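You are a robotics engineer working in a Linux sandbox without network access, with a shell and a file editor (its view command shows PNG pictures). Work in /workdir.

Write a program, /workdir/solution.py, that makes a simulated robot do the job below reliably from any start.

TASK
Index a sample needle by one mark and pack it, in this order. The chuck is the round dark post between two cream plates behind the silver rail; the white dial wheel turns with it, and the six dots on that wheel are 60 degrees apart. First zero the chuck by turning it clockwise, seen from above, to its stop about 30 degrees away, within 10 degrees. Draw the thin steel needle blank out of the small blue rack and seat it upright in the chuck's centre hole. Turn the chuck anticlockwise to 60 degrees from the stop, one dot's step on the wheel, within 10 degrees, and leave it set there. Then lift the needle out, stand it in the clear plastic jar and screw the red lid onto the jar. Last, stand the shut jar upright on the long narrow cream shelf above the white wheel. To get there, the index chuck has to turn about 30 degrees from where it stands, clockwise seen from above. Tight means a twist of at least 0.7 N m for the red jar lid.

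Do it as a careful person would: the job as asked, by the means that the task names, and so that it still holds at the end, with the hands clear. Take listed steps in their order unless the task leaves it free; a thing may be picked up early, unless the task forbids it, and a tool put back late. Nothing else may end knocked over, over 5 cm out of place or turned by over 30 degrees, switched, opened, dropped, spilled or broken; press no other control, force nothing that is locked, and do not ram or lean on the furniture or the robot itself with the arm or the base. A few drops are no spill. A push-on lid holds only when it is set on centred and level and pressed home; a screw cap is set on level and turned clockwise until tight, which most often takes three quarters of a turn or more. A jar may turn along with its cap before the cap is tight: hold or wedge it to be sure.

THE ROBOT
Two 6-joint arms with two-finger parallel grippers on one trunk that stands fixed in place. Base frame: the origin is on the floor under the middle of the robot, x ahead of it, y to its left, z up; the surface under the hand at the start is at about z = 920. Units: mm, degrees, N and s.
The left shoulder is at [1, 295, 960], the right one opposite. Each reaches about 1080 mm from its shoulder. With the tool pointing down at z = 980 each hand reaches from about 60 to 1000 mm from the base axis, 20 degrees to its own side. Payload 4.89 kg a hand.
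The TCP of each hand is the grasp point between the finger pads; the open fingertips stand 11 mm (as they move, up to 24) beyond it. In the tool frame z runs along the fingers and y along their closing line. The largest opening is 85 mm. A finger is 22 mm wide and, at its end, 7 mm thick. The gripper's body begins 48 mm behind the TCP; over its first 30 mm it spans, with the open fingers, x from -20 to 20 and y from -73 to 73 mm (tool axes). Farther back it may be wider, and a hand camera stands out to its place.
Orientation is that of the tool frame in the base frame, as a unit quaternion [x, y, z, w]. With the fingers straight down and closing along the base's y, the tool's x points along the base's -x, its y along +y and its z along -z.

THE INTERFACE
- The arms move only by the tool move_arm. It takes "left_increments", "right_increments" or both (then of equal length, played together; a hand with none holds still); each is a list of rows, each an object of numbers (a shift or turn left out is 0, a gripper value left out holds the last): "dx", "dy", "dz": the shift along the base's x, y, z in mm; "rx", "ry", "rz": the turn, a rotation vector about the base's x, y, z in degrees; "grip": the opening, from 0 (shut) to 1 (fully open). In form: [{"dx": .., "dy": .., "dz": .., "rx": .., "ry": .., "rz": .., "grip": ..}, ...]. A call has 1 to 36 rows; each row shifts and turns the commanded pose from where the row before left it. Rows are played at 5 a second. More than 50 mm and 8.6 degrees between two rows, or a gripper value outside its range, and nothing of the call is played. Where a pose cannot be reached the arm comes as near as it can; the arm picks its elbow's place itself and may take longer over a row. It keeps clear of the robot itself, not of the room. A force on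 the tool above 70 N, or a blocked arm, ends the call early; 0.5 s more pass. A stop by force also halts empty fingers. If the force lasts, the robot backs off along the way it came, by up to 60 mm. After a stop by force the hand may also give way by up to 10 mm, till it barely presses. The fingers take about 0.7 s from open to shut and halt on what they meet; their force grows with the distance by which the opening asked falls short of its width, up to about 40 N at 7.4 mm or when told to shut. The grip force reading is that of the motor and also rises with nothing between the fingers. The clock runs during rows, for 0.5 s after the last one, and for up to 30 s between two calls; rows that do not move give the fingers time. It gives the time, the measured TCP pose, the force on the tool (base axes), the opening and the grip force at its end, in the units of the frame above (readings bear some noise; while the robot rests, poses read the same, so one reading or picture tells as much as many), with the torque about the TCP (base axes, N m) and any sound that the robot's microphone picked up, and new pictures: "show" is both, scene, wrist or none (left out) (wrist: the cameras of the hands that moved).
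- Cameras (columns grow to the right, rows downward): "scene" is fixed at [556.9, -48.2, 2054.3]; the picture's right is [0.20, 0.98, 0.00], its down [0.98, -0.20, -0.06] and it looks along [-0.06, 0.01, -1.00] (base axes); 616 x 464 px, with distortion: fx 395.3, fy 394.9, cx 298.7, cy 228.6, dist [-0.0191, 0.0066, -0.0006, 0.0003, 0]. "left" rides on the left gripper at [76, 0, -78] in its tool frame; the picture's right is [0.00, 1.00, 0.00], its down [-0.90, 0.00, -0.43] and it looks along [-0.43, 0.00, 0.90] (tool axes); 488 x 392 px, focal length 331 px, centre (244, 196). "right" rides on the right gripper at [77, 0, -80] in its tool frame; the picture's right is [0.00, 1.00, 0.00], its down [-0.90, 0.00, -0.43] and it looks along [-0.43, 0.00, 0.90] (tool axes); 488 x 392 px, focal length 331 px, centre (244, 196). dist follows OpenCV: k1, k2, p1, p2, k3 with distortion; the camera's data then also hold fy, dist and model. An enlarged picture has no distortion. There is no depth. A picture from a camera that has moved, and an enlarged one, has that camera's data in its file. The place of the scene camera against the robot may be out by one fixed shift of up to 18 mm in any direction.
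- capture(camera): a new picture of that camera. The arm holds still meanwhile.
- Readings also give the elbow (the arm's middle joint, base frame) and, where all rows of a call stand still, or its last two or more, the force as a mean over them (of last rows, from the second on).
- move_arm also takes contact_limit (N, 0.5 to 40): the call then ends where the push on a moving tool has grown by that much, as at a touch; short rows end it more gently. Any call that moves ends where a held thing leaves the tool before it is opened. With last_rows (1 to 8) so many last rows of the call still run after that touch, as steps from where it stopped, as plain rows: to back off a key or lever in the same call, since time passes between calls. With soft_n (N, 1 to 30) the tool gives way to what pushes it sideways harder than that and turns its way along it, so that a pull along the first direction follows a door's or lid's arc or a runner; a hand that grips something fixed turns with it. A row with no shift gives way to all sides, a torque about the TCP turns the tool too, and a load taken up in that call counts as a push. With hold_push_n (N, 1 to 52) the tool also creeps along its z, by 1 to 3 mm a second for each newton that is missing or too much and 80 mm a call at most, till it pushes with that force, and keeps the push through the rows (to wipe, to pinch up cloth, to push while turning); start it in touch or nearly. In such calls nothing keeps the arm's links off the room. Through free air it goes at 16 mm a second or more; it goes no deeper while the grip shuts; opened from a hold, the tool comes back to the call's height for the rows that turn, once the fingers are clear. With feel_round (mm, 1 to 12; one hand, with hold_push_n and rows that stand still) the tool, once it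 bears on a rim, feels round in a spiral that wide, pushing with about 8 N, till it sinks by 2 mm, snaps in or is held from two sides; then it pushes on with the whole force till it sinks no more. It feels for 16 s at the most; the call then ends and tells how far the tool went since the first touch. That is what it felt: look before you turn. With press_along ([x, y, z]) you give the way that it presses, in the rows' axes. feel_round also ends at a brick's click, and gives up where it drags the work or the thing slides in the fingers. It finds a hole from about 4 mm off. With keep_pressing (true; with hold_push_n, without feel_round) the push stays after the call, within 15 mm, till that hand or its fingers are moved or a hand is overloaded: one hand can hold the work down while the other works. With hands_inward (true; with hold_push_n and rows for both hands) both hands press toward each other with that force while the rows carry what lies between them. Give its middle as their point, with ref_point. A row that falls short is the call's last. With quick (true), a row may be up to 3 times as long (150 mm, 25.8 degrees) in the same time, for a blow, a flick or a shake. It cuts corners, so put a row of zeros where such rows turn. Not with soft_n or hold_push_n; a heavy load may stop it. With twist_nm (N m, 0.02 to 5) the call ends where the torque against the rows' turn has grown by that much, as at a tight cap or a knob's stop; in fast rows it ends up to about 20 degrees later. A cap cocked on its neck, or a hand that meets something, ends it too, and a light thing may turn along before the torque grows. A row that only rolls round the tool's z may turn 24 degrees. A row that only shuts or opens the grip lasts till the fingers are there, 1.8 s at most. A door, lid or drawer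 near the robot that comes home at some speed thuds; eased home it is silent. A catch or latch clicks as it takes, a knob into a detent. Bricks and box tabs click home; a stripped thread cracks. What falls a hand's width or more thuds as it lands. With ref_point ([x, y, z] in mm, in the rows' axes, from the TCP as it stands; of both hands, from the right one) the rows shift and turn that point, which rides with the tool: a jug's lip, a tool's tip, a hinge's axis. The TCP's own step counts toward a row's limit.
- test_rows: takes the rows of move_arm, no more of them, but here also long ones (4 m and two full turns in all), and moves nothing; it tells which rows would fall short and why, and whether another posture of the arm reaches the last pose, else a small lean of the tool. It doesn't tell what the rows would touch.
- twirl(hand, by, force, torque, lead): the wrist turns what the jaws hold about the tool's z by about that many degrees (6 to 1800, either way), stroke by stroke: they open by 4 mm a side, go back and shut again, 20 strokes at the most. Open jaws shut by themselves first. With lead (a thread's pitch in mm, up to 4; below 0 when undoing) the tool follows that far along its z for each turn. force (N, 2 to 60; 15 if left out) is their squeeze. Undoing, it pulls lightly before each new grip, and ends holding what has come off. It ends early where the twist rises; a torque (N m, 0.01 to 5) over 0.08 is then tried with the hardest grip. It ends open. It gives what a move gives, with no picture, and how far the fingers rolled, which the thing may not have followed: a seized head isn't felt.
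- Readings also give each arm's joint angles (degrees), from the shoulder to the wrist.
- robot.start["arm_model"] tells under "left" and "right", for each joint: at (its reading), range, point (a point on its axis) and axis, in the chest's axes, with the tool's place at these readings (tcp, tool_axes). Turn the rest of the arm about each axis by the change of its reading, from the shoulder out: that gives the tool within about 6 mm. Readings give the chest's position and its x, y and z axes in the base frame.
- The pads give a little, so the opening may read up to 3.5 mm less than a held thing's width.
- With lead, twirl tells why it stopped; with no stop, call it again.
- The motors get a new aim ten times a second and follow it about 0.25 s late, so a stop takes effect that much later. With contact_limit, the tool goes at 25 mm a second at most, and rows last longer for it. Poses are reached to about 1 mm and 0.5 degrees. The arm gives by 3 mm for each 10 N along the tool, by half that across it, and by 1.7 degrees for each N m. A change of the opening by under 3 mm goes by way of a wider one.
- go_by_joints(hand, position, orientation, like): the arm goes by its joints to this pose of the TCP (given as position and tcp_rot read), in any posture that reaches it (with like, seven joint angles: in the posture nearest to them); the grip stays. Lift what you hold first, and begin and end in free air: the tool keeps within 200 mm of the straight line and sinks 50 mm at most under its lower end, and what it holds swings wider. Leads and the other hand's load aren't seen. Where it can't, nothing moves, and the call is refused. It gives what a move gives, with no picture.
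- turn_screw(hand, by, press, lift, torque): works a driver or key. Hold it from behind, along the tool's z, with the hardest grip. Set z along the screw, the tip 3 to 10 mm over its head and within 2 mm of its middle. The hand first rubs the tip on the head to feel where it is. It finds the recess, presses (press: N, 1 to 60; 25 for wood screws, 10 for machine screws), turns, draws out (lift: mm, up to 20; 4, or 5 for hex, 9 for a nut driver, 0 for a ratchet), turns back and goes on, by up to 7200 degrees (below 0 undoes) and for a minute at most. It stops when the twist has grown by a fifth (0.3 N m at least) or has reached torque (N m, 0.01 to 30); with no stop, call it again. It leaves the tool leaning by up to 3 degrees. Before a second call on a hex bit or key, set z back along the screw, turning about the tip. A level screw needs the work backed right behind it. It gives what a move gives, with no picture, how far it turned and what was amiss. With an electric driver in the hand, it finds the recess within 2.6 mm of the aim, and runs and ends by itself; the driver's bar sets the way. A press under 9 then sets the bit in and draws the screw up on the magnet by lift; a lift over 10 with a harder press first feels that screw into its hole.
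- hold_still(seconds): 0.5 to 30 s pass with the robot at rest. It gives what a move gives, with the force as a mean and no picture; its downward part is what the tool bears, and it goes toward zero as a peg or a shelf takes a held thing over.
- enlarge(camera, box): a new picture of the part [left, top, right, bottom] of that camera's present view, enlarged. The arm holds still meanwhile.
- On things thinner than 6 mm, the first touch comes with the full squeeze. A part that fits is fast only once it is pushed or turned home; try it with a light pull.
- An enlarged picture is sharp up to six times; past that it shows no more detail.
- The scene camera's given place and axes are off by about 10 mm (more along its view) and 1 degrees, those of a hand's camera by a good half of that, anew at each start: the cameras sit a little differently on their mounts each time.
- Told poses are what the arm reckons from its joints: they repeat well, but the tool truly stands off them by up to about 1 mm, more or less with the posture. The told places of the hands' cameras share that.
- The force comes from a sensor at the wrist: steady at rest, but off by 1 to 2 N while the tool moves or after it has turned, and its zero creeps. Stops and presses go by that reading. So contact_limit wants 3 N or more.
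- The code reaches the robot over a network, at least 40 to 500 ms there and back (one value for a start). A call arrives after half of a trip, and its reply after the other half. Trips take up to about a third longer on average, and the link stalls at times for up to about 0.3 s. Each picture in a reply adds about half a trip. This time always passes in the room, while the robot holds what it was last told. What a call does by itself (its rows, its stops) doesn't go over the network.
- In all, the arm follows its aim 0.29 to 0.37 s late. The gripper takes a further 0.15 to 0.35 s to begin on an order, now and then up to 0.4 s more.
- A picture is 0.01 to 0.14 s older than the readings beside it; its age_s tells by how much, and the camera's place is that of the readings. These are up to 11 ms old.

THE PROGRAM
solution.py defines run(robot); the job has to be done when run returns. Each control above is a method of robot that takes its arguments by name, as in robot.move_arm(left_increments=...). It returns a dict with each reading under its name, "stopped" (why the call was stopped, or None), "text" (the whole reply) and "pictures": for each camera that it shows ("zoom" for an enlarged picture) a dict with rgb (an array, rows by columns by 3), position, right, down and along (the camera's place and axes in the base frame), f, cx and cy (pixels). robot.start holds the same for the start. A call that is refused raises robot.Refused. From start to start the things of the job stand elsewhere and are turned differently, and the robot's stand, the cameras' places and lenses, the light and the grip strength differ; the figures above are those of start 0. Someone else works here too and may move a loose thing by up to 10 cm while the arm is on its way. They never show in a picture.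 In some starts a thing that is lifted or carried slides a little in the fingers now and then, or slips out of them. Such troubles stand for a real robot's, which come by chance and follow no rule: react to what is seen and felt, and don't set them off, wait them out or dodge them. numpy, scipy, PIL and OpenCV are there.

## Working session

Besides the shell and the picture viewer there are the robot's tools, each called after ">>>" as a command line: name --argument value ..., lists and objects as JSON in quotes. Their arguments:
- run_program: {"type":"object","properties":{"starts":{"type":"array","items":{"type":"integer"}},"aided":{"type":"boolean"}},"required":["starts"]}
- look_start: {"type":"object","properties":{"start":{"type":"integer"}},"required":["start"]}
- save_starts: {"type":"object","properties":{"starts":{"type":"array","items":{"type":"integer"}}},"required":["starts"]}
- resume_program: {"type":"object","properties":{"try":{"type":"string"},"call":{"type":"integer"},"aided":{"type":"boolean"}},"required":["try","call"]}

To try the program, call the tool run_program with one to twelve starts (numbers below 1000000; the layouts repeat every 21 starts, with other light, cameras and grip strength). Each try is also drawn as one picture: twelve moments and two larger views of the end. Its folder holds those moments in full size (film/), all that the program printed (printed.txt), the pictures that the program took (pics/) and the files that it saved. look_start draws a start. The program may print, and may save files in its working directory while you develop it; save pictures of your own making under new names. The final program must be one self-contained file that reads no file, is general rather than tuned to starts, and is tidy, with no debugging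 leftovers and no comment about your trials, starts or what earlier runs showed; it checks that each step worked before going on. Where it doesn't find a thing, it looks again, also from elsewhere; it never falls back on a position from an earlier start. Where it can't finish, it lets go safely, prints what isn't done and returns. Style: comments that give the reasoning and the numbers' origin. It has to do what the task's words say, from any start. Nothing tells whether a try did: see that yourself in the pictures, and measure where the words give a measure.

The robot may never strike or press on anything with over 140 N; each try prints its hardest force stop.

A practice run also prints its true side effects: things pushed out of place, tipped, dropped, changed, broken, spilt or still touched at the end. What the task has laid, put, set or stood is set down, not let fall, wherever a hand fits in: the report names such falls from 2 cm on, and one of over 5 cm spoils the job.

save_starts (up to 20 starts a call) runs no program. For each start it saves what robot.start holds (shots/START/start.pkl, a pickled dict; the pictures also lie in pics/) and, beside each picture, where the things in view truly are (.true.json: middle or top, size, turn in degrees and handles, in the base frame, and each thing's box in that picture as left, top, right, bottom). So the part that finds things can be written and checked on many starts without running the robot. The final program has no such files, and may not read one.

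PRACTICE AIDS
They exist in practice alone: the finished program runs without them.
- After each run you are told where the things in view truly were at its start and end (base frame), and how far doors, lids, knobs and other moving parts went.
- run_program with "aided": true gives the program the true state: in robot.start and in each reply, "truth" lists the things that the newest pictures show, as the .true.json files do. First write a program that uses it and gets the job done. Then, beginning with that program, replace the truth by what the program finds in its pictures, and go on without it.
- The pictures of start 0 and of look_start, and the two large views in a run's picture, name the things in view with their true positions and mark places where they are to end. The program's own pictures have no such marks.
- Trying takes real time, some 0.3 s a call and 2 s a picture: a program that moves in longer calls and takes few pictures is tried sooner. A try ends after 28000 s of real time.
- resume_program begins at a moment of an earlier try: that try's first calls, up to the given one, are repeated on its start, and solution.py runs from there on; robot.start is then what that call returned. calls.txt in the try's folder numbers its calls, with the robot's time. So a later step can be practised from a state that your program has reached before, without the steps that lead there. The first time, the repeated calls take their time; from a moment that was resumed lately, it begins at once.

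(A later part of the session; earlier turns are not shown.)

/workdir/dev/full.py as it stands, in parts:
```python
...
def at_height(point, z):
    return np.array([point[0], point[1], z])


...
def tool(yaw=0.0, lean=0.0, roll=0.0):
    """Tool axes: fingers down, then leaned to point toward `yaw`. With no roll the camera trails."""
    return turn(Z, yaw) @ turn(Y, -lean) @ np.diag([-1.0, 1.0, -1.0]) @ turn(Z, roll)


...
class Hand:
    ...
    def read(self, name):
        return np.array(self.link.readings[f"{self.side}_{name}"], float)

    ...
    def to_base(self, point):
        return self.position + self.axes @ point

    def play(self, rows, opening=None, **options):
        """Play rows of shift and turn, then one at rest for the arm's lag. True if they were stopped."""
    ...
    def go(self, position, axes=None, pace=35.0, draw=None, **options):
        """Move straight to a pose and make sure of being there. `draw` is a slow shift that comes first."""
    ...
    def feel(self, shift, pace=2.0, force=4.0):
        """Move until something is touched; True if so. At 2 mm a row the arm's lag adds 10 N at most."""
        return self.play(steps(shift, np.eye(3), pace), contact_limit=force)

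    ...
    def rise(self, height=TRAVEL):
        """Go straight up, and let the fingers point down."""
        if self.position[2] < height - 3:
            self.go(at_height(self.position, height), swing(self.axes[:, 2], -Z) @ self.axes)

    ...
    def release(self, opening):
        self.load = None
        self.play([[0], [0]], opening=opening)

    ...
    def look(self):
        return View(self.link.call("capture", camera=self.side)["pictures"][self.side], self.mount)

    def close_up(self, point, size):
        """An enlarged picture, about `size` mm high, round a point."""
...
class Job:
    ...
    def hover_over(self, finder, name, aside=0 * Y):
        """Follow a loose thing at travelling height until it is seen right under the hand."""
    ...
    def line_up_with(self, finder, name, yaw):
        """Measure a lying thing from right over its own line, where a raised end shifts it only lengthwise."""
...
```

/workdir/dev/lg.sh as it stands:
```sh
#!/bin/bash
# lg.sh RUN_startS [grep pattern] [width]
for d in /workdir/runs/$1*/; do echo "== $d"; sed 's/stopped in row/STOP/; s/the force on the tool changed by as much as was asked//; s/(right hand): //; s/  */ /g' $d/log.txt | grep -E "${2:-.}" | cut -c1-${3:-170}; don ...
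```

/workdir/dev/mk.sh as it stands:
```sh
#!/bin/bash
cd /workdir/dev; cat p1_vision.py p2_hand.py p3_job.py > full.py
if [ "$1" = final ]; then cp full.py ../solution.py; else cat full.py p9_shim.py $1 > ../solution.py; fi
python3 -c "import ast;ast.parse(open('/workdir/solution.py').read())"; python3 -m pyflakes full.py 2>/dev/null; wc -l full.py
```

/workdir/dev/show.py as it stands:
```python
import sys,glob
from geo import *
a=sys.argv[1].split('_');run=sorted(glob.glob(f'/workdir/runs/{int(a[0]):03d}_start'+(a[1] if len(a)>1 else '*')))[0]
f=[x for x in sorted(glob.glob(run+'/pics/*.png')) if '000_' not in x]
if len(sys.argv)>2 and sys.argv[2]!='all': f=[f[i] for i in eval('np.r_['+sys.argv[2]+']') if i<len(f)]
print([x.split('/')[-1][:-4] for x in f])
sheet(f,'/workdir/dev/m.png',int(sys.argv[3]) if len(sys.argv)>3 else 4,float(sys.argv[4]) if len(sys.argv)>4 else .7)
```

>>> resume_program --try "025_start2108" --call 42 --aided true

```text
start 2108: the program ran to its end; ended at 318 s after 146 calls; force stops 0; side effects: none; picture: runs/029_start2108/film.png
truly, at the start (base frame, mm): index chuck middle [685.0, -133.0, 1006.0], turned to 30.0 degrees (shut 0.0, open 240.0); needle blank middle [401.0, 148.0, 986.0], turned -90.0 degrees; index chuck bore top [685.0, -133.0, 1000.0], turned -60.0 degrees; needle jar middle [460.0, 18.0, 994.0], turned 148.0 degrees; narrow feed shelf top [800.0, 10.0, 1078.0], turned -90.0 degrees; blue needle rack middle [435.0, 150.0, 942.0], turned 0.0 degrees; banded card pack middle [402.0, 345.0, 957.0], turned -90.0 degrees; card holder middle [400.0, 345.0, 950.0], turned -90.0 degrees; red jar lid middle [380.0, -150.0, 927.0], turned -90.0 degrees; needle pallet middle [711.0, -322.0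, 1196.0], turned -90.0 degrees; white index wheel middle [654.0, 68.0, 975.0], turned to 30.0 degrees (shut 0.0, open 240.0); needle pallet middle [710.0, -321.0, 1176.0], turned -91.0 degrees; needle pallet middle [711.0, -323.0, 1155.0], turned -90.0 degrees; needle pallet middle [710.0, -322.0, 1135.0], turned -90.0 degrees
truly, at the end (base frame, mm): index chuck middle [685.0, -133.0, 1006.0], turned to 0.7 degrees (shut 0.0, open 240.0); needle blank middle [316.0, 103.0, 922.0], turned 94.0 degrees; index chuck bore top [685.0, -133.0, 1000.0], turned -89.0 degrees; needle jar middle [460.0, 18.0, 994.0], turned 148.0 degrees; narrow feed shelf top [800.0, 10.0, 1078.0], turned -90.0 degrees; blue needle rack middle [435.0, 150.0, 942.0], turned 0.0 degrees; banded card pack middle [402.0, 345.0, 957.0], turned -90.0 degrees; red jar lid middle [380.0, -150.0, 927.0], turned -90.0 degrees; card holder middle [400.0, 345.0, 950.0], turned -90.0 degrees; white index wheel middle [654.0, 68.0, 975.0], turned to 0.7 degrees (shut 0.0, open 240.0)
truly, parts that move: index chuck turns from 0 (shut) to 240 (open) degrees: 30 at the start, 0.7 to 30 on the way, 0.7 at the end; white index wheel turns from 0 (shut) to 240 (open) degrees: 30 at the start, 0.7 to 30 on the way, 0.7 at the end
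Stopped: the right hand missed the needle. Not done: seating the needle in the chuck; indexing the chuck; standing the needle in the jar; setting the lid on the jar; screwing the lid down; tightening the lid; standing the jar on the shelf
```

```bash
cd /workdir/dev; ./lg.sh 029 | grep -v trace_needle | sed -n 1,75p; python3 show.py 29 8:12 4 .7
```

```text
== /workdir/runs/029_start2108/
43 capture
 TRUE index chuck [ 685. -133. 1006. 0.7] None 
 TRUE needle blank [ 406. 144. 1157. 0.] -90.0 in tool [-1.4 -0.3 73.1]
 TRUE needle jar [460. 18. 994. 0.] 148.0 
 TRUE blue needle rack [435. 150. 942. 0.] 0.0 
 TRUE red jar lid [ 380. -150. 927. 0.] -90.0 
44 capture
45 73.4s r [ 380.2 59.6 1150.3] F[ 0.2 -0.6 0.2] Mz 0.01 o3.1 j6 23 
46 75.1s release r [ 380.2 59.8 1150.3] F[ 0.1 -0.8 0.3] Mz 0.01 o12.1 j6 23 {'heard': 'thud'}
 TRUE needle blank [306. 34. 922. 90.] -71.0 
47 76.9s release r [ 380.2 59.8 1150.3] F[ 0.2 -0.9 0.1] Mz 0.02 o0.0 j6 23 
48 78.4s seat_needle>search r [ 380.4 59.7 1229.7] F[-0.1 -0.4 -0.1] Mz 0.01 o0.0 j6 23 
49 80.0s seat_needle>search r [ 370.1 -0.3 1310.5] F[-0.2 -0.7 0.1] Mz 0.0 o0.0 j6 39 
50 seat_needle>search capture
 find_open_jar [459.9 16.8 920. ] 
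51 82.5s needle_in_rack>hover_over r [ 433.6 149.9 1229.5] F[ 0. -0.8 0.1] Mz 0.05 o0.0 j6 45 
52 needle_in_rack>hover_over capture
 find_rack [434.1 148.3 -0.4] 
53 85.0s needle_in_rack>sight_needle r [ 434.2 148.7 1110.4] F[-0.2 -1.5 0.7] Mz 0.05 o24.2 j6 90 
54 needle_in_rack>sight_needle enlarge
55 88.5s needle_in_rack>sight_needle r [ 433.9 148.7 1110. ] F[-0.3 0.2 0.3] Mz -0.01 o24.2 j6 1 
56 needle_in_rack>sight_needle enlarge
 = sight_needle None
57 90.5s seat_needle>needle_in_chuck r [ 433.7 148.4 1229.8] F[-0.4 -0.2 0.2] Mz 0.0 o24.2 j6 1 
58 93.7s seat_needle>needle_in_chuck r [ 685.2 -133.7 1229.8] F[ 0.1 -0.7 0.5] Mz 0.01 o24.2 j6 14 
59 97.2s needle_in_chuck>sight_needle r [ 683.9 -133.3 1184. ] F[ 0.1 -2.7 0.8] Mz 0.05 o24.2 j6 110 
60 needle_in_chuck>sight_needle enlarge
61 100.5s needle_in_chuck>sight_needle r [ 683.7 -133. 1184.7] F[-0.1 -1.1 0.6] Mz 0.03 o24.2 j6 30 
62 needle_in_chuck>sight_needle enlarge
 = sight_needle None
63 102.1s rescue_needle>hover_over r [ 683.4 -133.1 1229.9] F[-0.3 -1.1 0.9] Mz 0.04 o24.2 j6 30 
64 105.0s hover_over>search r [ 370.5 -0.5 1309.7] F[ 0.1 -0.4 0.5] Mz 0.01 o24.2 j6 38 
65 hover_over>search capture
 = find_fallen_needle [307.2 34.4 18.4]
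66 107.1s rescue_needle>hover_over r [ 307.6 34. 1230.3] F[-0.7 -0.8 0.5] Mz 0.02 o24.2 j6 47 
67 rescue_needle>hover_over capture
 = find_fallen_needle [305.5 33.8 18.5]
68 109.1s rescue_needle>line_up_with r [ 305.3 33.7 1119.6] F[-0.2 -0.4 0.8] Mz 0.03 o24.2 j6 28 
69 rescue_needle>line_up_with capture
 = find_fallen_needle [305.6 33.9 18.5]
70 111.0s seat_needle>rescue_needle r [ 305.3 33.7 1119.6] F[-0.4 -0.3 0.4] Mz 0.03 o14.0 j6 28 
71 112.8s seat_needle>rescue_needle r [ 306.1 34.7 1001.8] F[-0.1 -0.5 0.3] Mz 0.03 o14.0 j6 28 
72 118.5s rescue_needle>feel r [306. 34.8 944.9] F[-0.1 0.3 0.3] Mz -0.02 o14.0 j6 28 STOP 26 
73 119.7s seat_needle>rescue_needle r [306. 34.8 944.9] F[-0.1 0.2 -0.1] Mz -0.01 o14.0 j6 28 
74 121.4s rescue_needle>grip r [305.8 33.6 947.4] F[-1.4 0.2 5.2] Mz -0.01 o0.0 j6 28 
75 123.6s grip>release r [305.9 33.6 947.6] F[-0.1 0.3 -0.1] Mz -0.01 o16.8 j6 28 
!!! TROUBLE the right hand missed the needle
76 126.3s seat_needle>search r [ 305.3 34.3 1227.6] F[-0.4 0.1 -0.1] Mz -0.02 o16.8 j6 28 
77 128.1s seat_needle>search r [ 370.3 -0.2 1310.2] F[-0.1 -0.1 0. ] Mz -0.02 o16.8 j6 39 
78 seat_needle>search capture
 find_open_jar [460.1 16.5 920. ] 
79 130.6s needle_in_rack>hover_over r [ 434.1 147.9 1229.6] F[ 0.4 -0.3 0.2] Mz -0.02 o16.8 j6 45 
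80 needle_in_rack>hover_over capture
 find_rack [434.1 148.5 -0.4] 
81 133.1s needle_in_rack>sight_needle r [ 434.1 148.4 1109.8] F[-0.2 -1.1 0.6] Mz 0.03 o24.2 j6 91 
82 needle_in_rack>sight_needle enlarge
83 136.7s needle_in_rack>sight_needle r [ 433.9 148.8 1110. ] F[-0.2 0.3 -0.2] Mz -0.04 o24.2 j6 1 
84 needle_in_rack>sight_needle enlarge
 = sight_needle None
85 138.7s seat_needle>needle_in_chuck r [ 433.7 148.6 1230.4] F[-0.1 0.5 -0.6] Mz -0.04 o24.2 j6 1 
86 141.8s seat_needle>needle_in_chuck r [ 684.8 -133. 1230.2] F[-0.6 -0.3 0. ] Mz 0.0 o24.2 j6 14 
87 145.4s needle_in_chuck>sight_needle r [ 685. -132.9 1183.3] F[ 0. -1.9 0.4] Mz 0.03 o24.2 j6 109 
88 needle_in_chuck>sight_needle enlarge
89 148.7s needle_in_chuck>sight_needle r [ 684.2 -133.8 1184.6] F[ 0.2 -0.7 0. ] Mz 0.0 o24.2 j6 30 
90 needle_in_chuck>sight_needle enlarge
 = sight_needle None
91 150.3s rescue_needle>hover_over r [ 683.6 -133.6 1230.4] F[-0.1 -0.6 -0.5] Mz -0.01 o24.2 j6 30 
92 153.4s hover_over>search r [ 369.7 -0.9 1309. ] F[ 0.1 -0.5 -0.5] Mz -0.01 o24.2 j6 39 
93 hover_over>search capture
 = find_fallen_needle [308.1 32.5 18.5]
94 155.4s rescue_needle>hover_over r [ 308.6 32.5 1230.2] F[ 0.6 -0.4 0.2] Mz 0.0 o24.2 j6 46 
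95 rescue_needle>hover_over capture
 = find_fallen_needle [306.3 31.9 18.4]
96 157.4s rescue_needle>line_up_with r [ 306.8 31.9 1119.2] F[-0.4 0. 0.2] Mz -0.01 o24.2 j6 28 
['082_right', '085_right', '087_right', '099_right']
```

View /workdir/dev/m.png

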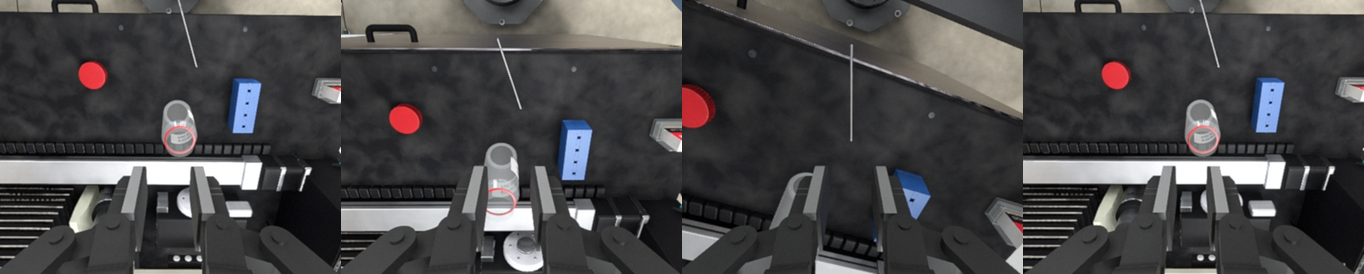

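```bash
cd /workdir/dev; ./lg.sh 029 "feel|grip|TRUE|seat_needle>rescue" | sed -n 12,75p
```

```text
74 121.4s rescue_needle>grip r [305.8 33.6 947.4] F[-1.4 0.2 5.2] Mz -0.01 o0.0 j6 28 
75 123.6s grip>release r [305.9 33.6 947.6] F[-0.1 0.3 -0.1] Mz -0.01 o16.8 j6 28 
98 158.7s seat_needle>rescue_needle r [ 305.7 31.9 1119.4] F[-0.2 0. 0.3] Mz -0.04 o14.0 j6 28 
99 160.5s seat_needle>rescue_needle r [ 305.2 32.6 1000.9] F[ 0. -0.2 0.2] Mz 0.0 o14.0 j6 28 
100 166.2s rescue_needle>feel r [305.8 32.4 944.9] F[0. 0.1 0.7] Mz 0.01 o14.0 j6 28 STOP 26 
 TRUE needle blank [316. 93. 922. 90.] 95.0 in tool [-28.7 54.2 23.2]
101 167.3s seat_needle>rescue_needle r [305.8 32.4 944.9] F[0.1 0. 0.2] Mz 0.01 o14.0 j6 28 
102 169.1s rescue_needle>grip r [305.8 32.4 944.9] F[ 0. 0. -0.2] Mz 0.02 o0.0 j6 28 
103 170.8s grip>release r [305.8 32.4 944.9] F[-0.2 0.3 -0.3] Mz 0.01 o16.8 j6 28 
126 206.8s seat_needle>rescue_needle r [ 316. 91.8 1120.2] F[-0.1 0.2 0.2] Mz 0.01 o14.0 j6 45 
127 208.6s seat_needle>rescue_needle r [ 317.2 92.1 1001.1] F[ 0. -0.1 -0.1] Mz 0.0 o14.0 j6 45 
128 214.3s rescue_needle>feel r [317. 92.3 944.8] F[0.3 0.4 0.1] Mz 0.0 o14.0 j6 45 STOP 26 
129 215.5s seat_needle>rescue_needle r [316.9 92.2 944.8] F[-0.2 0.1 -0.1] Mz 0.0 o14.0 j6 45 
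130 217.4s rescue_needle>grip r [316.9 92.7 947.2] F[-0.7 -0.4 4.9] Mz 0.01 o0.0 j6 45 
131 219.8s grip>release r [316.9 92.7 947.4] F[ 0.2 -0.4 -0.1] Mz 0.0 o16.8 j6 45 
154 255.5s seat_needle>rescue_needle r [ 316.4 94.2 1120.7] F[-0.2 -0.4 0. ] Mz 0.0 o14.0 j6 46 
155 257.2s seat_needle>rescue_needle r [ 316.5 94.5 1000.6] F[-0.1 -0.2 0. ] Mz 0.0 o14.0 j6 46 
156 263.0s rescue_needle>feel r [316. 94.9 944.8] F[-0.8 0.6 0.9] Mz 0.0 o14.0 j6 46 STOP 26 
157 264.1s seat_needle>rescue_needle r [315.9 94.8 944.8] F[-0.2 0.6 0. ] Mz 0.02 o14.0 j6 46 
158 266.1s rescue_needle>grip r [315.8 95.1 947.2] F[-1. 0.6 5.1] Mz 0.01 o0.0 j6 46 
 TRUE needle blank [316. 95. 922. 90.] -86.0 in tool [-0.2 -0.1 25.2]
159 268.2s grip>release r [315.8 95. 947.4] F[-0.6 0.4 -0.6] Mz 0.0 o16.8 j6 46 
 TRUE needle blank [316. 97. 922. 90.] -86.0 in tool [-0.4 2.1 25.4]
182 303.2s seat_needle>rescue_needle r [ 316.5 97.7 1119.8] F[-0.7 0. -0.1] Mz 0.0 o14.0 j6 46 
183 304.9s seat_needle>rescue_needle r [ 316.5 97.4 1001.2] F[-0.2 0.5 0. ] Mz 0.01 o14.0 j6 46 
184 310.6s rescue_needle>feel r [316.4 97.4 945.1] F[-0.3 0. 0.7] Mz 0.02 o14.0 j6 46 STOP 25 
185 311.8s seat_needle>rescue_needle r [316.3 97.4 945.1] F[-0.5 -0.1 0.5] Mz 0.01 o14.0 j6 46 
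186 313.5s rescue_needle>grip r [316.4 97.8 947.4] F[-1.1 -0.5 4.9] Mz -0.04 o0.0 j6 46 
 TRUE needle blank [316. 99. 922. 90.] 94.0 in tool [ 0.5 1. 25.4]
187 315.7s grip>release r [316.5 97.8 947.7] F[0. 0. 0.1] Mz -0.03 o16.8 j6 46 
 TRUE needle blank [316. 103. 922. 90.] 94.0 in tool [ 0.3 5.1 25.7]
```

```bash
cd /workdir/dev; cat > x1.py <<'E'

RESUME=('025_start2108',42)
def _run(robot):
    s=Job(robot);h=s.right
    h.load=None
    h.go(np.array([390.,-70,1230]),tool(60,0))
    h.go(np.array([390.,-70,1045]),tool(60,25))
    h.release(30);h.rise();h.release(14)
    for press,op in ((1.5,14),(3.5,14),(6,14),(9,14),(3.5,8),(6,8)):
        rod=s.hover_over(s.find_fallen_needle,'n');yaw=rod[2]
        rod=s.line_up_with(s.find_fallen_needle,'n',yaw)
        h.go(at_height(rod,955),tool(yaw),opening=op)
        h.feel(-25*Z,pace=2.5)
        h.play([-press*Z])
        h.play([[0],[0]],opening=0)
        a=h.read('opening'),h.read('wrist_force'),h.position
        h.play([10*Z,10*Z]);h.look()
        print(press,op,a,h.read('opening'))
        h.feel(-25*Z,pace=2.5);h.release(14)
E
./mk.sh x1.py
```

```text
1308 full.py
```

>>> resume_program --try "025_start2108" --call 42 --aided true

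```text
start 2108: the program ran to its end; ended at 214 s after 96 calls; force stops 0; side effects: none; picture: runs/030_start2108/film.png
truly, at the start (base frame, mm): index chuck middle [685.0, -133.0, 1006.0], turned to 30.0 degrees (shut 0.0, open 240.0); needle blank middle [401.0, 148.0, 986.0], turned -90.0 degrees; index chuck bore top [685.0, -133.0, 1000.0], turned -60.0 degrees; needle jar middle [460.0, 18.0, 994.0], turned 148.0 degrees; narrow feed shelf top [800.0, 10.0, 1078.0], turned -90.0 degrees; blue needle rack middle [435.0, 150.0, 942.0], turned 0.0 degrees; banded card pack middle [402.0, 345.0, 957.0], turned -90.0 degrees; card holder middle [400.0, 345.0, 950.0], turned -90.0 degrees; red jar lid middle [380.0, -150.0, 927.0], turned -90.0 degrees; needle pallet middle [711.0, -322.0, 1196.0], turned -90.0 degrees; white index wheel middle [654.0, 68.0, 975.0], turned to 30.0 degrees (shut 0.0, open 240.0); needle pallet middle [710.0, -321.0, 1176.0], turned -91.0 degrees; needle pallet middle [711.0, -323.0, 1155.0], turned -90.0 degrees; needle pallet middle [710.0, -322.0, 1135.0], turned -90.0 degrees
truly, at the end (base frame, mm): index chuck middle [685.0, -133.0, 1006.0], turned to 0.7 degrees (shut 0.0, open 240.0); needle blank middle [379.0, -74.0, 922.0], turned 145.0 degrees; index chuck bore top [685.0, -133.0, 1000.0], turned -89.0 degrees; needle jar middle [460.0, 18.0, 994.0], turned 148.0 degrees; narrow feed shelf top [800.0, 10.0, 1078.0], turned -90.0 degrees; red jar lid middle [380.0, -150.0, 927.0], turned -90.0 degrees; blue needle rack middle [435.0, 150.0, 942.0], turned 0.0 degrees; white index wheel middle [654.0, 68.0, 975.0], turned to 0.7 degrees (shut 0.0, open 240.0); banded card pack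 middle [402.0, 345.0, 957.0], turned -90.0 degrees; needle pallet middle [710.0, -321.0, 930.0], turned -91.0 degrees; needle pallet middle [711.0, -322.0, 951.0], turned -90.0 degrees; needle pallet middle [710.0, -323.0, 971.0], turned -90.0 degrees; needle pallet middle [711.0, -321.0, 992.0], turned -91.0 degrees; needle pallet middle [710.0, -322.0, 1012.0], turned -90.0 degrees; needle pallet middle [711.0, -323.0, 1033.0], turned -90.0 degrees; card holder middle [400.0, 345.0, 950.0], turned -90.0 degrees
truly, parts that move: index chuck turns from 0 (shut) to 240 (open) degrees: 30 at the start, 0.7 to 30 on the way, 0.7 at the end; white index wheel turns from 0 (shut) to 240 (open) degrees: 30 at the start, 0.7 to 30 on the way, 0.7 at the end
1.5 14 (array(0.), array([-0.7, -1.3,  9.5]), array([385.2, -79.7, 946.9])) 0.0
3.5 14 (array(2.7), array([-1.4, -1.1,  9.9]), array([383.6, -78.6, 944.6])) 0.0
6 14 (array(2.7), array([-1.8, -1.6, 14.3]), array([379.2, -75.4, 944.6])) 0.0
9 14 (array(2.7), array([-3.9, -1.7, 22.4]), array([385.6, -79.1, 944.4])) 0.0
3.5 8 (array(0.), array([-0.2, -1.5, 12.7]), array([380.6, -75.3, 946.9])) 0.0
6 8 (array(2.7), array([-2.3, -1.1, 15. ]), array([382.7, -76.4, 944.5])) 0.0
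```

```bash
cd /workdir/dev; ./lg.sh 030 | sed -n 30,75p; python3 show.py 30 all 6 .5
```

```text
62 99.9s feel r [385.3 -79.5 947.3] F[-0.1 -0.1 0.7] Mz 0.01 o0.0 j6 -29 STOP 6 
63 101.6s release r [385.2 -79.5 947.3] F[-0.1 -0.5 0.2] Mz 0.0 o14.0 j6 -29 
64 104.3s hover_over r [ 385.3 -79.6 1230. ] F[-0.3 -0.2 -0.2] Mz -0.01 o14.0 j6 -29 
65 106.9s hover_over>search r [ 370. -0.3 1309.4] F[-0.4 -1.3 0.1] Mz 0.01 o14.0 j6 38 
66 hover_over>search capture
 = find_fallen_needle [382.7 -79.4 58.7]
67 108.9s hover_over r [ 382.6 -80.2 1230. ] F[ 0. -1.1 0.7] Mz 0.03 o14.0 j6 30 
68 hover_over capture
 = find_fallen_needle [383.6 -79.3 58.7]
69 111.7s line_up_with r [ 383.8 -79.3 1119.9] F[-0.4 -0.7 0. ] Mz 0.02 o14.0 j6 -28 
70 line_up_with capture
 = find_fallen_needle [383.6 -78.6 58.5]
71 113.9s r [383.5 -78.8 954.5] F[ 0.1 -0.2 0.5] Mz -0.01 o14.0 j6 -28 
72 115.9s feel r [383.8 -78.7 944.9] F[ 0.2 -0.2 0.9] Mz 0.01 o14.0 j6 -28 STOP 7 
73 117.0s r [383.7 -78.8 944.8] F[-1.2 -1.7 7.6] Mz 0.01 o14.0 j6 -28 
74 119.1s r [383.6 -78.6 944.6] F[-1.4 -1.1 9.9] Mz 0.0 o2.7 j6 -28 
75 120.4s r [383.1 -78.7 953. ] F[-0.2 0. -0.2] Mz 0.02 o0.0 j6 -28 STOP 3 the held thing left the tool 
76 capture
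77 122.1s feel r [383.9 -78.6 947.6] F[ 0.5 -0.5 0.5] Mz -0.01 o0.0 j6 -28 STOP 5 
78 123.9s release r [383.9 -78.6 947.6] F[ 0.5 -0.3 -0.2] Mz -0.01 o14.0 j6 -28 
 TRUE needle blank [379. -75. 922. 90.] 147.0 in tool [-0.4 6. 25.6]
79 126.6s hover_over r [ 383.3 -79.1 1230.1] F[ 0.1 -0.1 -0.3] Mz -0.02 o14.0 j6 -28 
80 129.1s hover_over>search r [ 370.1 1. 1310.5] F[ 0.5 -1. -0.2] Mz 0.02 o14.0 j6 39 
81 hover_over>search capture
 = find_fallen_needle [378.4 -76.2 56.6]
82 131.2s hover_over r [ 377.7 -77.1 1229.1] F[ 0.7 -1.2 0.1] Mz 0.04 o14.0 j6 31 
83 hover_over capture
 = find_fallen_needle [378.7 -76.4 56.5]
84 134.0s line_up_with r [ 378.8 -75.6 1120.7] F[-0.3 -0.5 0.1] Mz 0.01 o14.0 j6 -26 
85 line_up_with capture
 = find_fallen_needle [378.8 -75.5 56.5]
86 136.2s r [378.3 -75.3 955.6] F[ 0.3 -0.1 0.5] Mz 0.01 o14.0 j6 -26 
87 138.2s feel r [379.3 -75.3 944.8] F[0.3 0.1 0.1] Mz 0.0 o14.0 j6 -26 STOP 7 
88 139.3s r [379.3 -75.4 944.7] F[-2.5 -2.4 14.6] Mz -0.02 o14.0 j6 -26 
89 141.6s r [379.2 -75.4 944.6] F[-1.8 -1.6 14.3] Mz -0.03 o2.7 j6 -26 
90 142.8s r [379. -75.6 951.2] F[ 0. -0.2 -0.2] Mz -0.01 o0.0 j6 -26 STOP 3 the held thing left the tool 
 TRUE needle blank [382. -77. 922. 90.] -34.0 in tool [-0.4 -3.2 29.2]
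91 capture
92 144.6s feel r [379.5 -75.6 947.3] F[-0.1 -0.1 0.9] Mz 0.01 o0.0 j6 -26 STOP 4 
93 146.5s release r [379.4 -75.6 947.5] F[-0.1 -0.6 0.3] Mz 0.0 o14.0 j6 -26 
 TRUE needle blank [386. -80. 922. 90.] 146.0 in tool [ 0. -7.9 25.5]
94 149.3s hover_over r [ 378.9 -75.7 1230.1] F[ 0.3 -0.4 -0.7] Mz -0.01 o14.0 j6 -26 
95 151.8s hover_over>search r [ 370. 0.4 1309.6] F[ 0.1 -1.2 -0.4] Mz 0.03 o14.0 j6 39 
96 hover_over>search capture
 = find_fallen_needle [385.2 -80.4 55.9]
97 153.8s hover_over r [ 385.5 -80.2 1230.1] F[-0.1 -1.3 -0.4] Mz 0.04 o14.0 j6 30 
['056_left', '057_right', '066_right', '068_right', '071_right', '078_right', '085_right', '087_right', '089_right', '097_right', '103_right', '105_right', '107_right', '114_right', '120_right', '123_right', '125_right', '132_right', '138_right', '140_right', '142_right', '149_right', '155_right', '157_right', '159_right', '166_right']
```

View /workdir/dev/m.png

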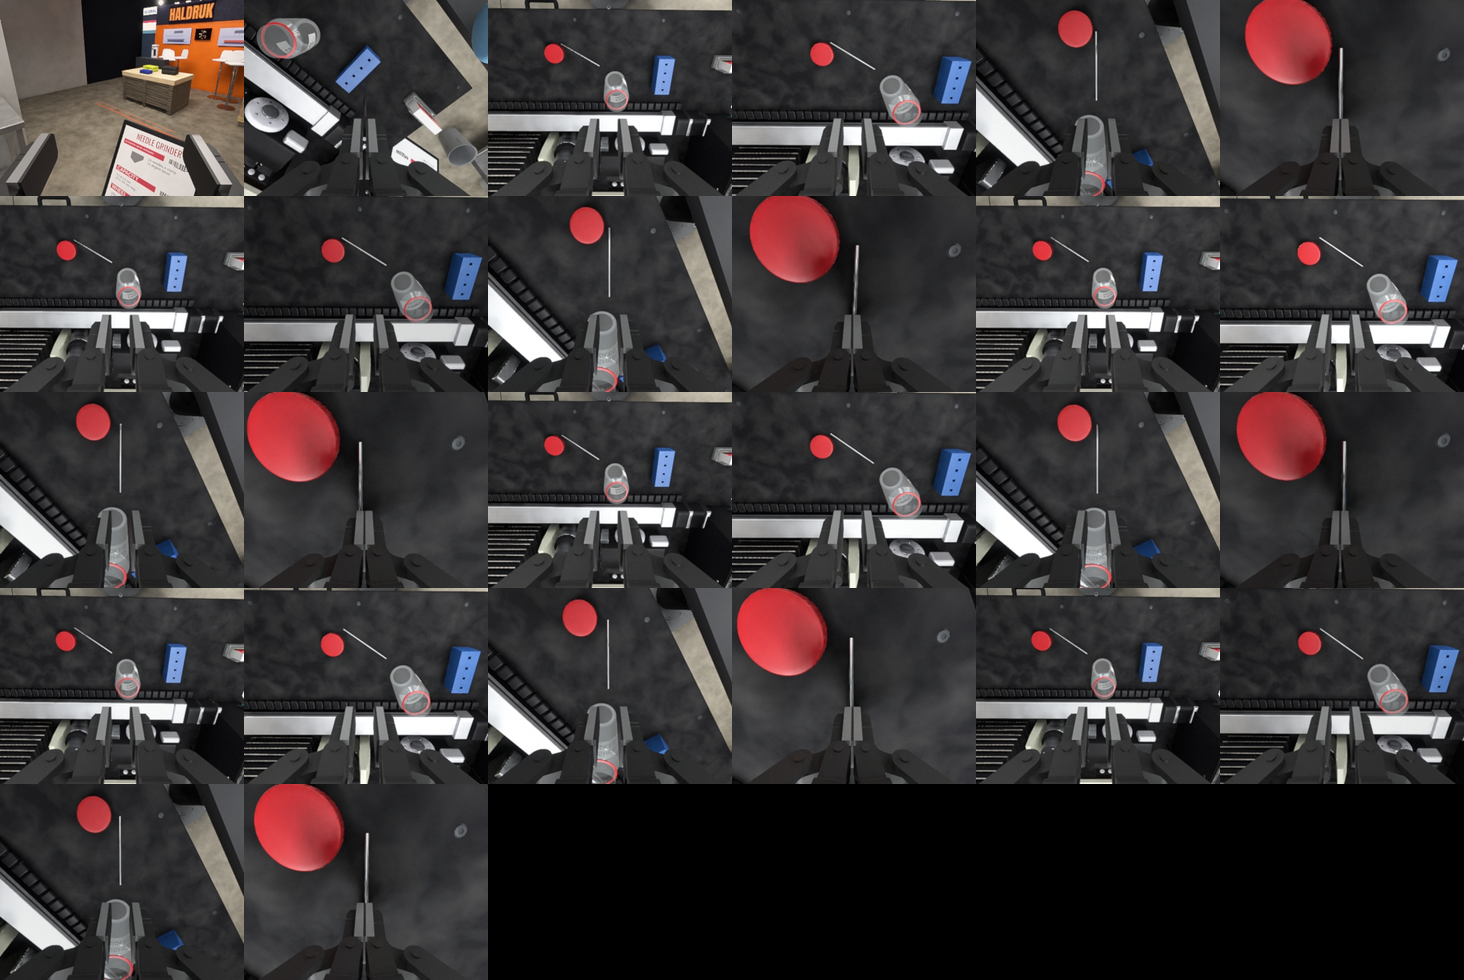

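```bash
cd /workdir/dev; cat > x1.py <<'E'

RESUME=('025_start2108',42)
def _run(robot):
    s=Job(robot);h=s.right
    h.load=None
    h.go(np.array([390.,-70,1230]),tool(60,0))
    h.go(np.array([390.,-70,1045]),tool(60,25))
    h.release(30);h.rise();h.release(14)
    rod=s.hover_over(s.find_fallen_needle,'n');yaw=rod[2]
    for press,op,lean,pace in ((5,2.2,0,2),(5,1.0,0,2),(5,0.2,0,2),(5,0,0,1),(5,0,20,2),(5,1.5,20,2),(5,0,40,2),(5,1.5,40,2)):
        s.seen[s.find_fallen_needle]=rod
        rod=s.line_up_with(s.find_fallen_needle,'n',yaw);yaw=rod[2]
        ax=tool(yaw,lean)
        h.go(at_height(rod,935)-24*ax[:,2],ax,opening=14)
        h.feel(-25*Z,pace=2.5)
        h.play([-press*Z])
        h.play([[0],[0]],opening=op)
        a=h.read('opening'),h.read('grip_force'),h.read('wrist_force'),h.position
        h.close_up(h.to_base(22*Z),30)
        h.play([pace*Z]*int(12/pace));h.close_up(h.to_base(22*Z),30)
        print(press,op,lean,a,h.read('opening'),h.read('grip_force'))
        h.feel(-25*Z,pace=2.5);h.release(14)
E
./mk.sh x1.py
```

```text
1308 full.py
```

>>> resume_program --try "025_start2108" --call 42 --aided true

```text
start 2108: the program ran to its end; ended at 216 s after 99 calls; force stops 1, the hardest at 70 N; side effects: none; picture: runs/031_start2108/film.png
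truly, at the start (base frame, mm): index chuck middle [685.0, -133.0, 1006.0], turned to 30.0 degrees (shut 0.0, open 240.0); needle blank middle [401.0, 148.0, 986.0], turned -90.0 degrees; index chuck bore top [685.0, -133.0, 1000.0], turned -60.0 degrees; needle jar middle [460.0, 18.0, 994.0], turned 148.0 degrees; narrow feed shelf top [800.0, 10.0, 1078.0], turned -90.0 degrees; blue needle rack middle [435.0, 150.0, 942.0], turned 0.0 degrees; banded card pack middle [402.0, 345.0, 957.0], turned -90.0 degrees; card holder middle [400.0, 345.0, 950.0], turned -90.0 degrees; red jar lid middle [380.0, -150.0, 927.0], turned -90.0 degrees; needle pallet middle [711.0, -322.0, 1196.0], turned -90.0 degrees; white index wheel middle [654.0, 68.0, 975.0], turned to 30.0 degrees (shut 0.0, open 240.0); needle pallet middle [710.0, -321.0, 1176.0], turned -91.0 degrees; needle pallet middle [711.0, -323.0, 1155.0], turned -90.0 degrees; needle pallet middle [710.0, -322.0, 1135.0], turned -90.0 degrees
truly, at the end (base frame, mm): index chuck middle [685.0, -133.0, 1006.0], turned to 0.7 degrees (shut 0.0, open 240.0); needle blank middle [392.0, -84.0, 922.0], turned -35.0 degrees; index chuck bore top [685.0, -133.0, 1000.0], turned -89.0 degrees; needle jar middle [460.0, 18.0, 994.0], turned 148.0 degrees; narrow feed shelf top [800.0, 10.0, 1078.0], turned -90.0 degrees; red jar lid middle [380.0, -150.0, 927.0], turned -90.0 degrees; blue needle rack middle [435.0, 150.0, 942.0], turned 0.0 degrees; white index wheel middle [654.0, 68.0, 975.0], turned to 0.7 degrees (shut 0.0, open 240.0); needle pallet middle [710.0, -321.0, 930.0], turned -91.0 degrees; needle pallet middle [711.0, -322.0, 951.0], turned -90.0 degrees; needle pallet middle [710.0, -323.0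, 971.0], turned -90.0 degrees; needle pallet middle [711.0, -321.0, 992.0], turned -91.0 degrees; banded card pack middle [402.0, 345.0, 957.0], turned -90.0 degrees; needle pallet middle [710.0, -322.0, 1012.0], turned -90.0 degrees; needle pallet middle [711.0, -323.0, 1033.0], turned -90.0 degrees; needle pallet middle [710.0, -321.0, 1053.0], turned -91.0 degrees
truly, parts that move: index chuck turns from 0 (shut) to 240 (open) degrees: 30 at the start, 0.7 to 30 on the way, 0.7 at the end; white index wheel turns from 0 (shut) to 240 (open) degrees: 30 at the start, 0.7 to 30 on the way, 0.7 at the end
5 2.2 0 (array(2.7), array(31.9), array([-2.1, -1.7, 11.7]), array([383.8, -80.9, 944.5])) 2.0 0.6
5 1.0 0 (array(2.7), array(13.9), array([-1.3, -2.6, 12.2]), array([382.5, -78.8, 944.6])) 0.8 0.1
5 0.2 0 (array(2.7), array(31.5), array([-2.1, -0.8, 12.5]), array([384.2, -80. , 944.6])) 0.0 29.4
5 0 0 (array(2.7), array(31.5), array([-2. , -1.8, 11.9]), array([389.8, -82.9, 944.7])) 0.0 29.6
5 0 20 (array(3.1), array(32.3), array([-2.6, -0.5, 11.7]), array([390. , -87.2, 947. ])) 3.1 31.4
5 1.5 20 (array(3.1), array(10.4), array([-2.4, -1.9, 12.5]), array([387.6, -90.8, 946.9])) 3.1 10.5
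5 0 40 (array(3.1), array(31.9), array([ 1.6, -3.8, 12.5]), array([385.4, -94.3, 946. ])) 3.1 31.8
5 1.5 40 (array(3.1), array(21.7), array([-1.9,  0.8, 13.1]), array([385. , -93.9, 945.8])) 3.1 22.1
```

```bash
cd /workdir/dev; ./lg.sh 031 | grep -v -E "enlarge|capture" | sed -n 48,110p; ./lg.sh 031 "70|force"; python3 show.py 31 -14:0 5 .55
```

```text
 = find_fallen_needle [390.4 -83.1 57. ]
89 139.6s r [389.9 -82.7 959.2] F[-0.1 -0.1 -0.1] Mz 0.0 o14.0 j6 -27 
90 141.9s feel r [389.8 -83.2 944.9] F[-0.2 0.1 0.6] Mz 0.0 o14.0 j6 -27 STOP 8 
91 143.0s r [389.8 -83.2 944.8] F[-2.3 -2.3 13. ] Mz 0.02 o14.0 j6 -27 
92 145.1s r [389.8 -82.9 944.7] F[-2. -1.8 11.9] Mz 0.01 o2.7 j6 -28 
94 147.1s r [390.1 -82.5 947.4] F[-0.4 0.1 1.4] Mz 0.01 o0.0 j6 -28 STOP 6 the held thing left the tool 
96 148.4s feel r [390.1 -82.5 947.4] F[0.2 0.2 1. ] Mz 0.0 o0.0 j6 -28 STOP 3 
97 150.2s release r [390.1 -82.5 947.4] F[ 0.3 0.1 -0.3] Mz -0.01 o14.0 j6 -28 
98 152.1s line_up_with r [ 389.7 -83.1 1119.8] F[ 0.2 -0.2 -0.3] Mz -0.01 o14.0 j6 -28 
 = find_fallen_needle [393.7 -80.7 55.8]
100 154.3s r [390.4 -87.6 958.1] F[1.1 0.1 0.1] Mz 0.05 o14.0 j6 -32 
101 156.3s feel r [390.4 -87.5 947.2] F[ 0.1 -0.2 0.4] Mz 0.0 o14.0 j6 -32 STOP 7 
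102 157.4s r [390.4 -87.5 947.1] F[-1.9 -1.4 12. ] Mz 0.0 o14.0 j6 -32 
103 159.3s r [390. -87.2 947. ] F[-2.6 -0.5 11.7] Mz -0.02 o3.1 j6 -32 
105 161.7s r [390. -87.1 953.9] F[ 0. -0.3 0.1] Mz -0.01 o3.1 j6 -32 
107 163.7s feel r [390.3 -87.1 946.8] F[0.3 0. 0.9] Mz 0.02 o3.1 j6 -32 STOP 5 
108 165.5s release r [390.2 -87.2 947. ] F[-0.4 -0.4 1.1] Mz 0.02 o14.0 j6 -32 
109 167.4s line_up_with r [ 393.2 -81.2 1119.8] F[-1. 0. -0.6] Mz -0.01 o14.0 j6 -26 
 = find_fallen_needle [392.2 -84.2 54.7]
111 169.6s r [388.4 -90.7 958.3] F[-0.4 0.4 0.2] Mz -0.03 o14.0 j6 -31 
112 171.7s feel r [388. -90.6 947.1] F[ 0. -0.3 0.4] Mz 0.01 o14.0 j6 -31 STOP 7 
113 172.8s r [387.9 -90.7 947. ] F[-1.8 -1.5 12.4] Mz 0.01 o14.0 j6 -31 
114 178.9s r [387.6 -90.8 946.9] F[-2.4 -1.9 12.5] Mz 0.03 o3.1 j6 -31 
116 181.3s r [387.6 -90.9 953.9] F[ 0. -0.5 0. ] Mz 0.01 o3.1 j6 -31 
118 183.2s feel r [387.7 -91. 946.9] F[ 0.1 -0.3 0.6] Mz 0.03 o3.1 j6 -31 STOP 5 
119 184.9s release r [387.6 -91. 947.1] F[-0.1 -0.2 0.6] Mz 0.03 o14.0 j6 -31 
120 186.9s line_up_with r [ 392.2 -83.8 1119.9] F[-0.7 0.1 -0.3] Mz 0.01 o14.0 j6 -26 
 = find_fallen_needle [393.7 -81.5 54.6]
122 189.2s r [385.8 -94. 953.3] F[ 0.6 -0.1 0.4] Mz 0.08 o14.0 j6 -33 
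123 191.0s feel r [385.3 -94. 946.3] F[ 0.7 -0.2 0.4] Mz 0.03 o14.0 j6 -33 STOP 6 
124 192.1s r [385.2 -94.1 946.1] F[-0.5 -0.8 12.9] Mz 0.01 o14.0 j6 -33 
125 194.5s r [385.4 -94.3 946. ] F[ 1.6 -3.8 12.5] Mz -0.01 o3.1 j6 -32 
127 196.8s r [385.4 -93.8 952.8] F[ 0.7 0. -0.5] Mz 0.03 o3.1 j6 -32 
129 198.7s feel r [385.5 -93.9 946. ] F[-0.2 -0.1 0.7] Mz -0.03 o3.1 j6 -32 STOP 5 
130 200.3s release r [385.5 -93.9 946.2] F[-0.8 -0.3 0.9] Mz -0.07 o14.0 j6 -32 
131 202.4s line_up_with r [ 393.2 -81.2 1120. ] F[-2. 0.4 -0.4] Mz 0.02 o14.0 j6 -26 
 = find_fallen_needle [393.6 -81.3 54.3]
133 204.8s r [385.6 -93.7 953.2] F[-0.3 -0.2 0.8] Mz -0.01 o14.0 j6 -33 
134 206.4s feel r [385.9 -93.7 946.2] F[-0.2 -0.1 0.5] Mz 0.0 o14.0 j6 -33 STOP 5 
135 207.6s r [385.8 -93.8 946. ] F[-1.1 -0.2 13.2] Mz -0.01 o14.0 j6 -33 
136 209.7s r [385. -93.9 945.8] F[-1.9 0.8 13.1] Mz 0.05 o3.1 j6 -33 
138 212.1s r [385. -93.9 953. ] F[-0.7 -0.3 -0.8] Mz -0.04 o3.1 j6 -33 
140 214.0s feel r [385. -93.9 945.9] F[0.7 0.5 0.5] Mz 0.01 o3.1 j6 -33 STOP 5 
141 215.7s release r [384.9 -93.9 946. ] F[0.5 0.4 0.6] Mz 0.02 o14.0 j6 -33 
real 190
== /workdir/runs/031_start2108/
45 74.0s r [ 390.1 -70.2 1229.9] F[-0.1 0.5 -0.1] Mz -0.03 o3.1 j6 -29 
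46 76.1s r [ 390. -70.7 1045.2] F[ 1.1 -0.2 0.7] Mz 0.06 o3.1 j6 -35 
47 78.0s release r [ 390. -70.7 1045.2] F[ 1.1 -0.1 0.2] Mz 0.06 o30.0 j6 -35 
48 80.2s r [ 389.9 -70.4 1230.1] F[-0.2 0.3 -0.2] Mz -0.02 o30.0 j6 -30 
49 81.9s release r [ 390. -70.4 1230.1] F[-0.1 0.2 0.1] Mz -0.02 o14.0 j6 -30 
50 84.7s hover_over>search r [ 370.2 0. 1309.6] F[ 0.1 -0.8 0.3] Mz 0.01 o14.0 j6 39 
61 98.7s r [383.3 -80.6 947.3] F[-0.7 -0.6 3.3] Mz 0.0 o2.0 j6 -29 STOP 5 the force on the tool passed its limit at 70 N (the readings are from after the 
70 115.4s r [382.5 -78.8 944.6] F[-1.3 -2.6 12.2] Mz 0.02 o2.7 j6 -28 
['117_zoom', '119_zoom', '123_right', '129_zoom', '131_zoom', '136_right', '142_zoom', '144_zoom', '149_right', '155_zoom', '157_zoom', '161_right', '167_zoom', '169_zoom']
```

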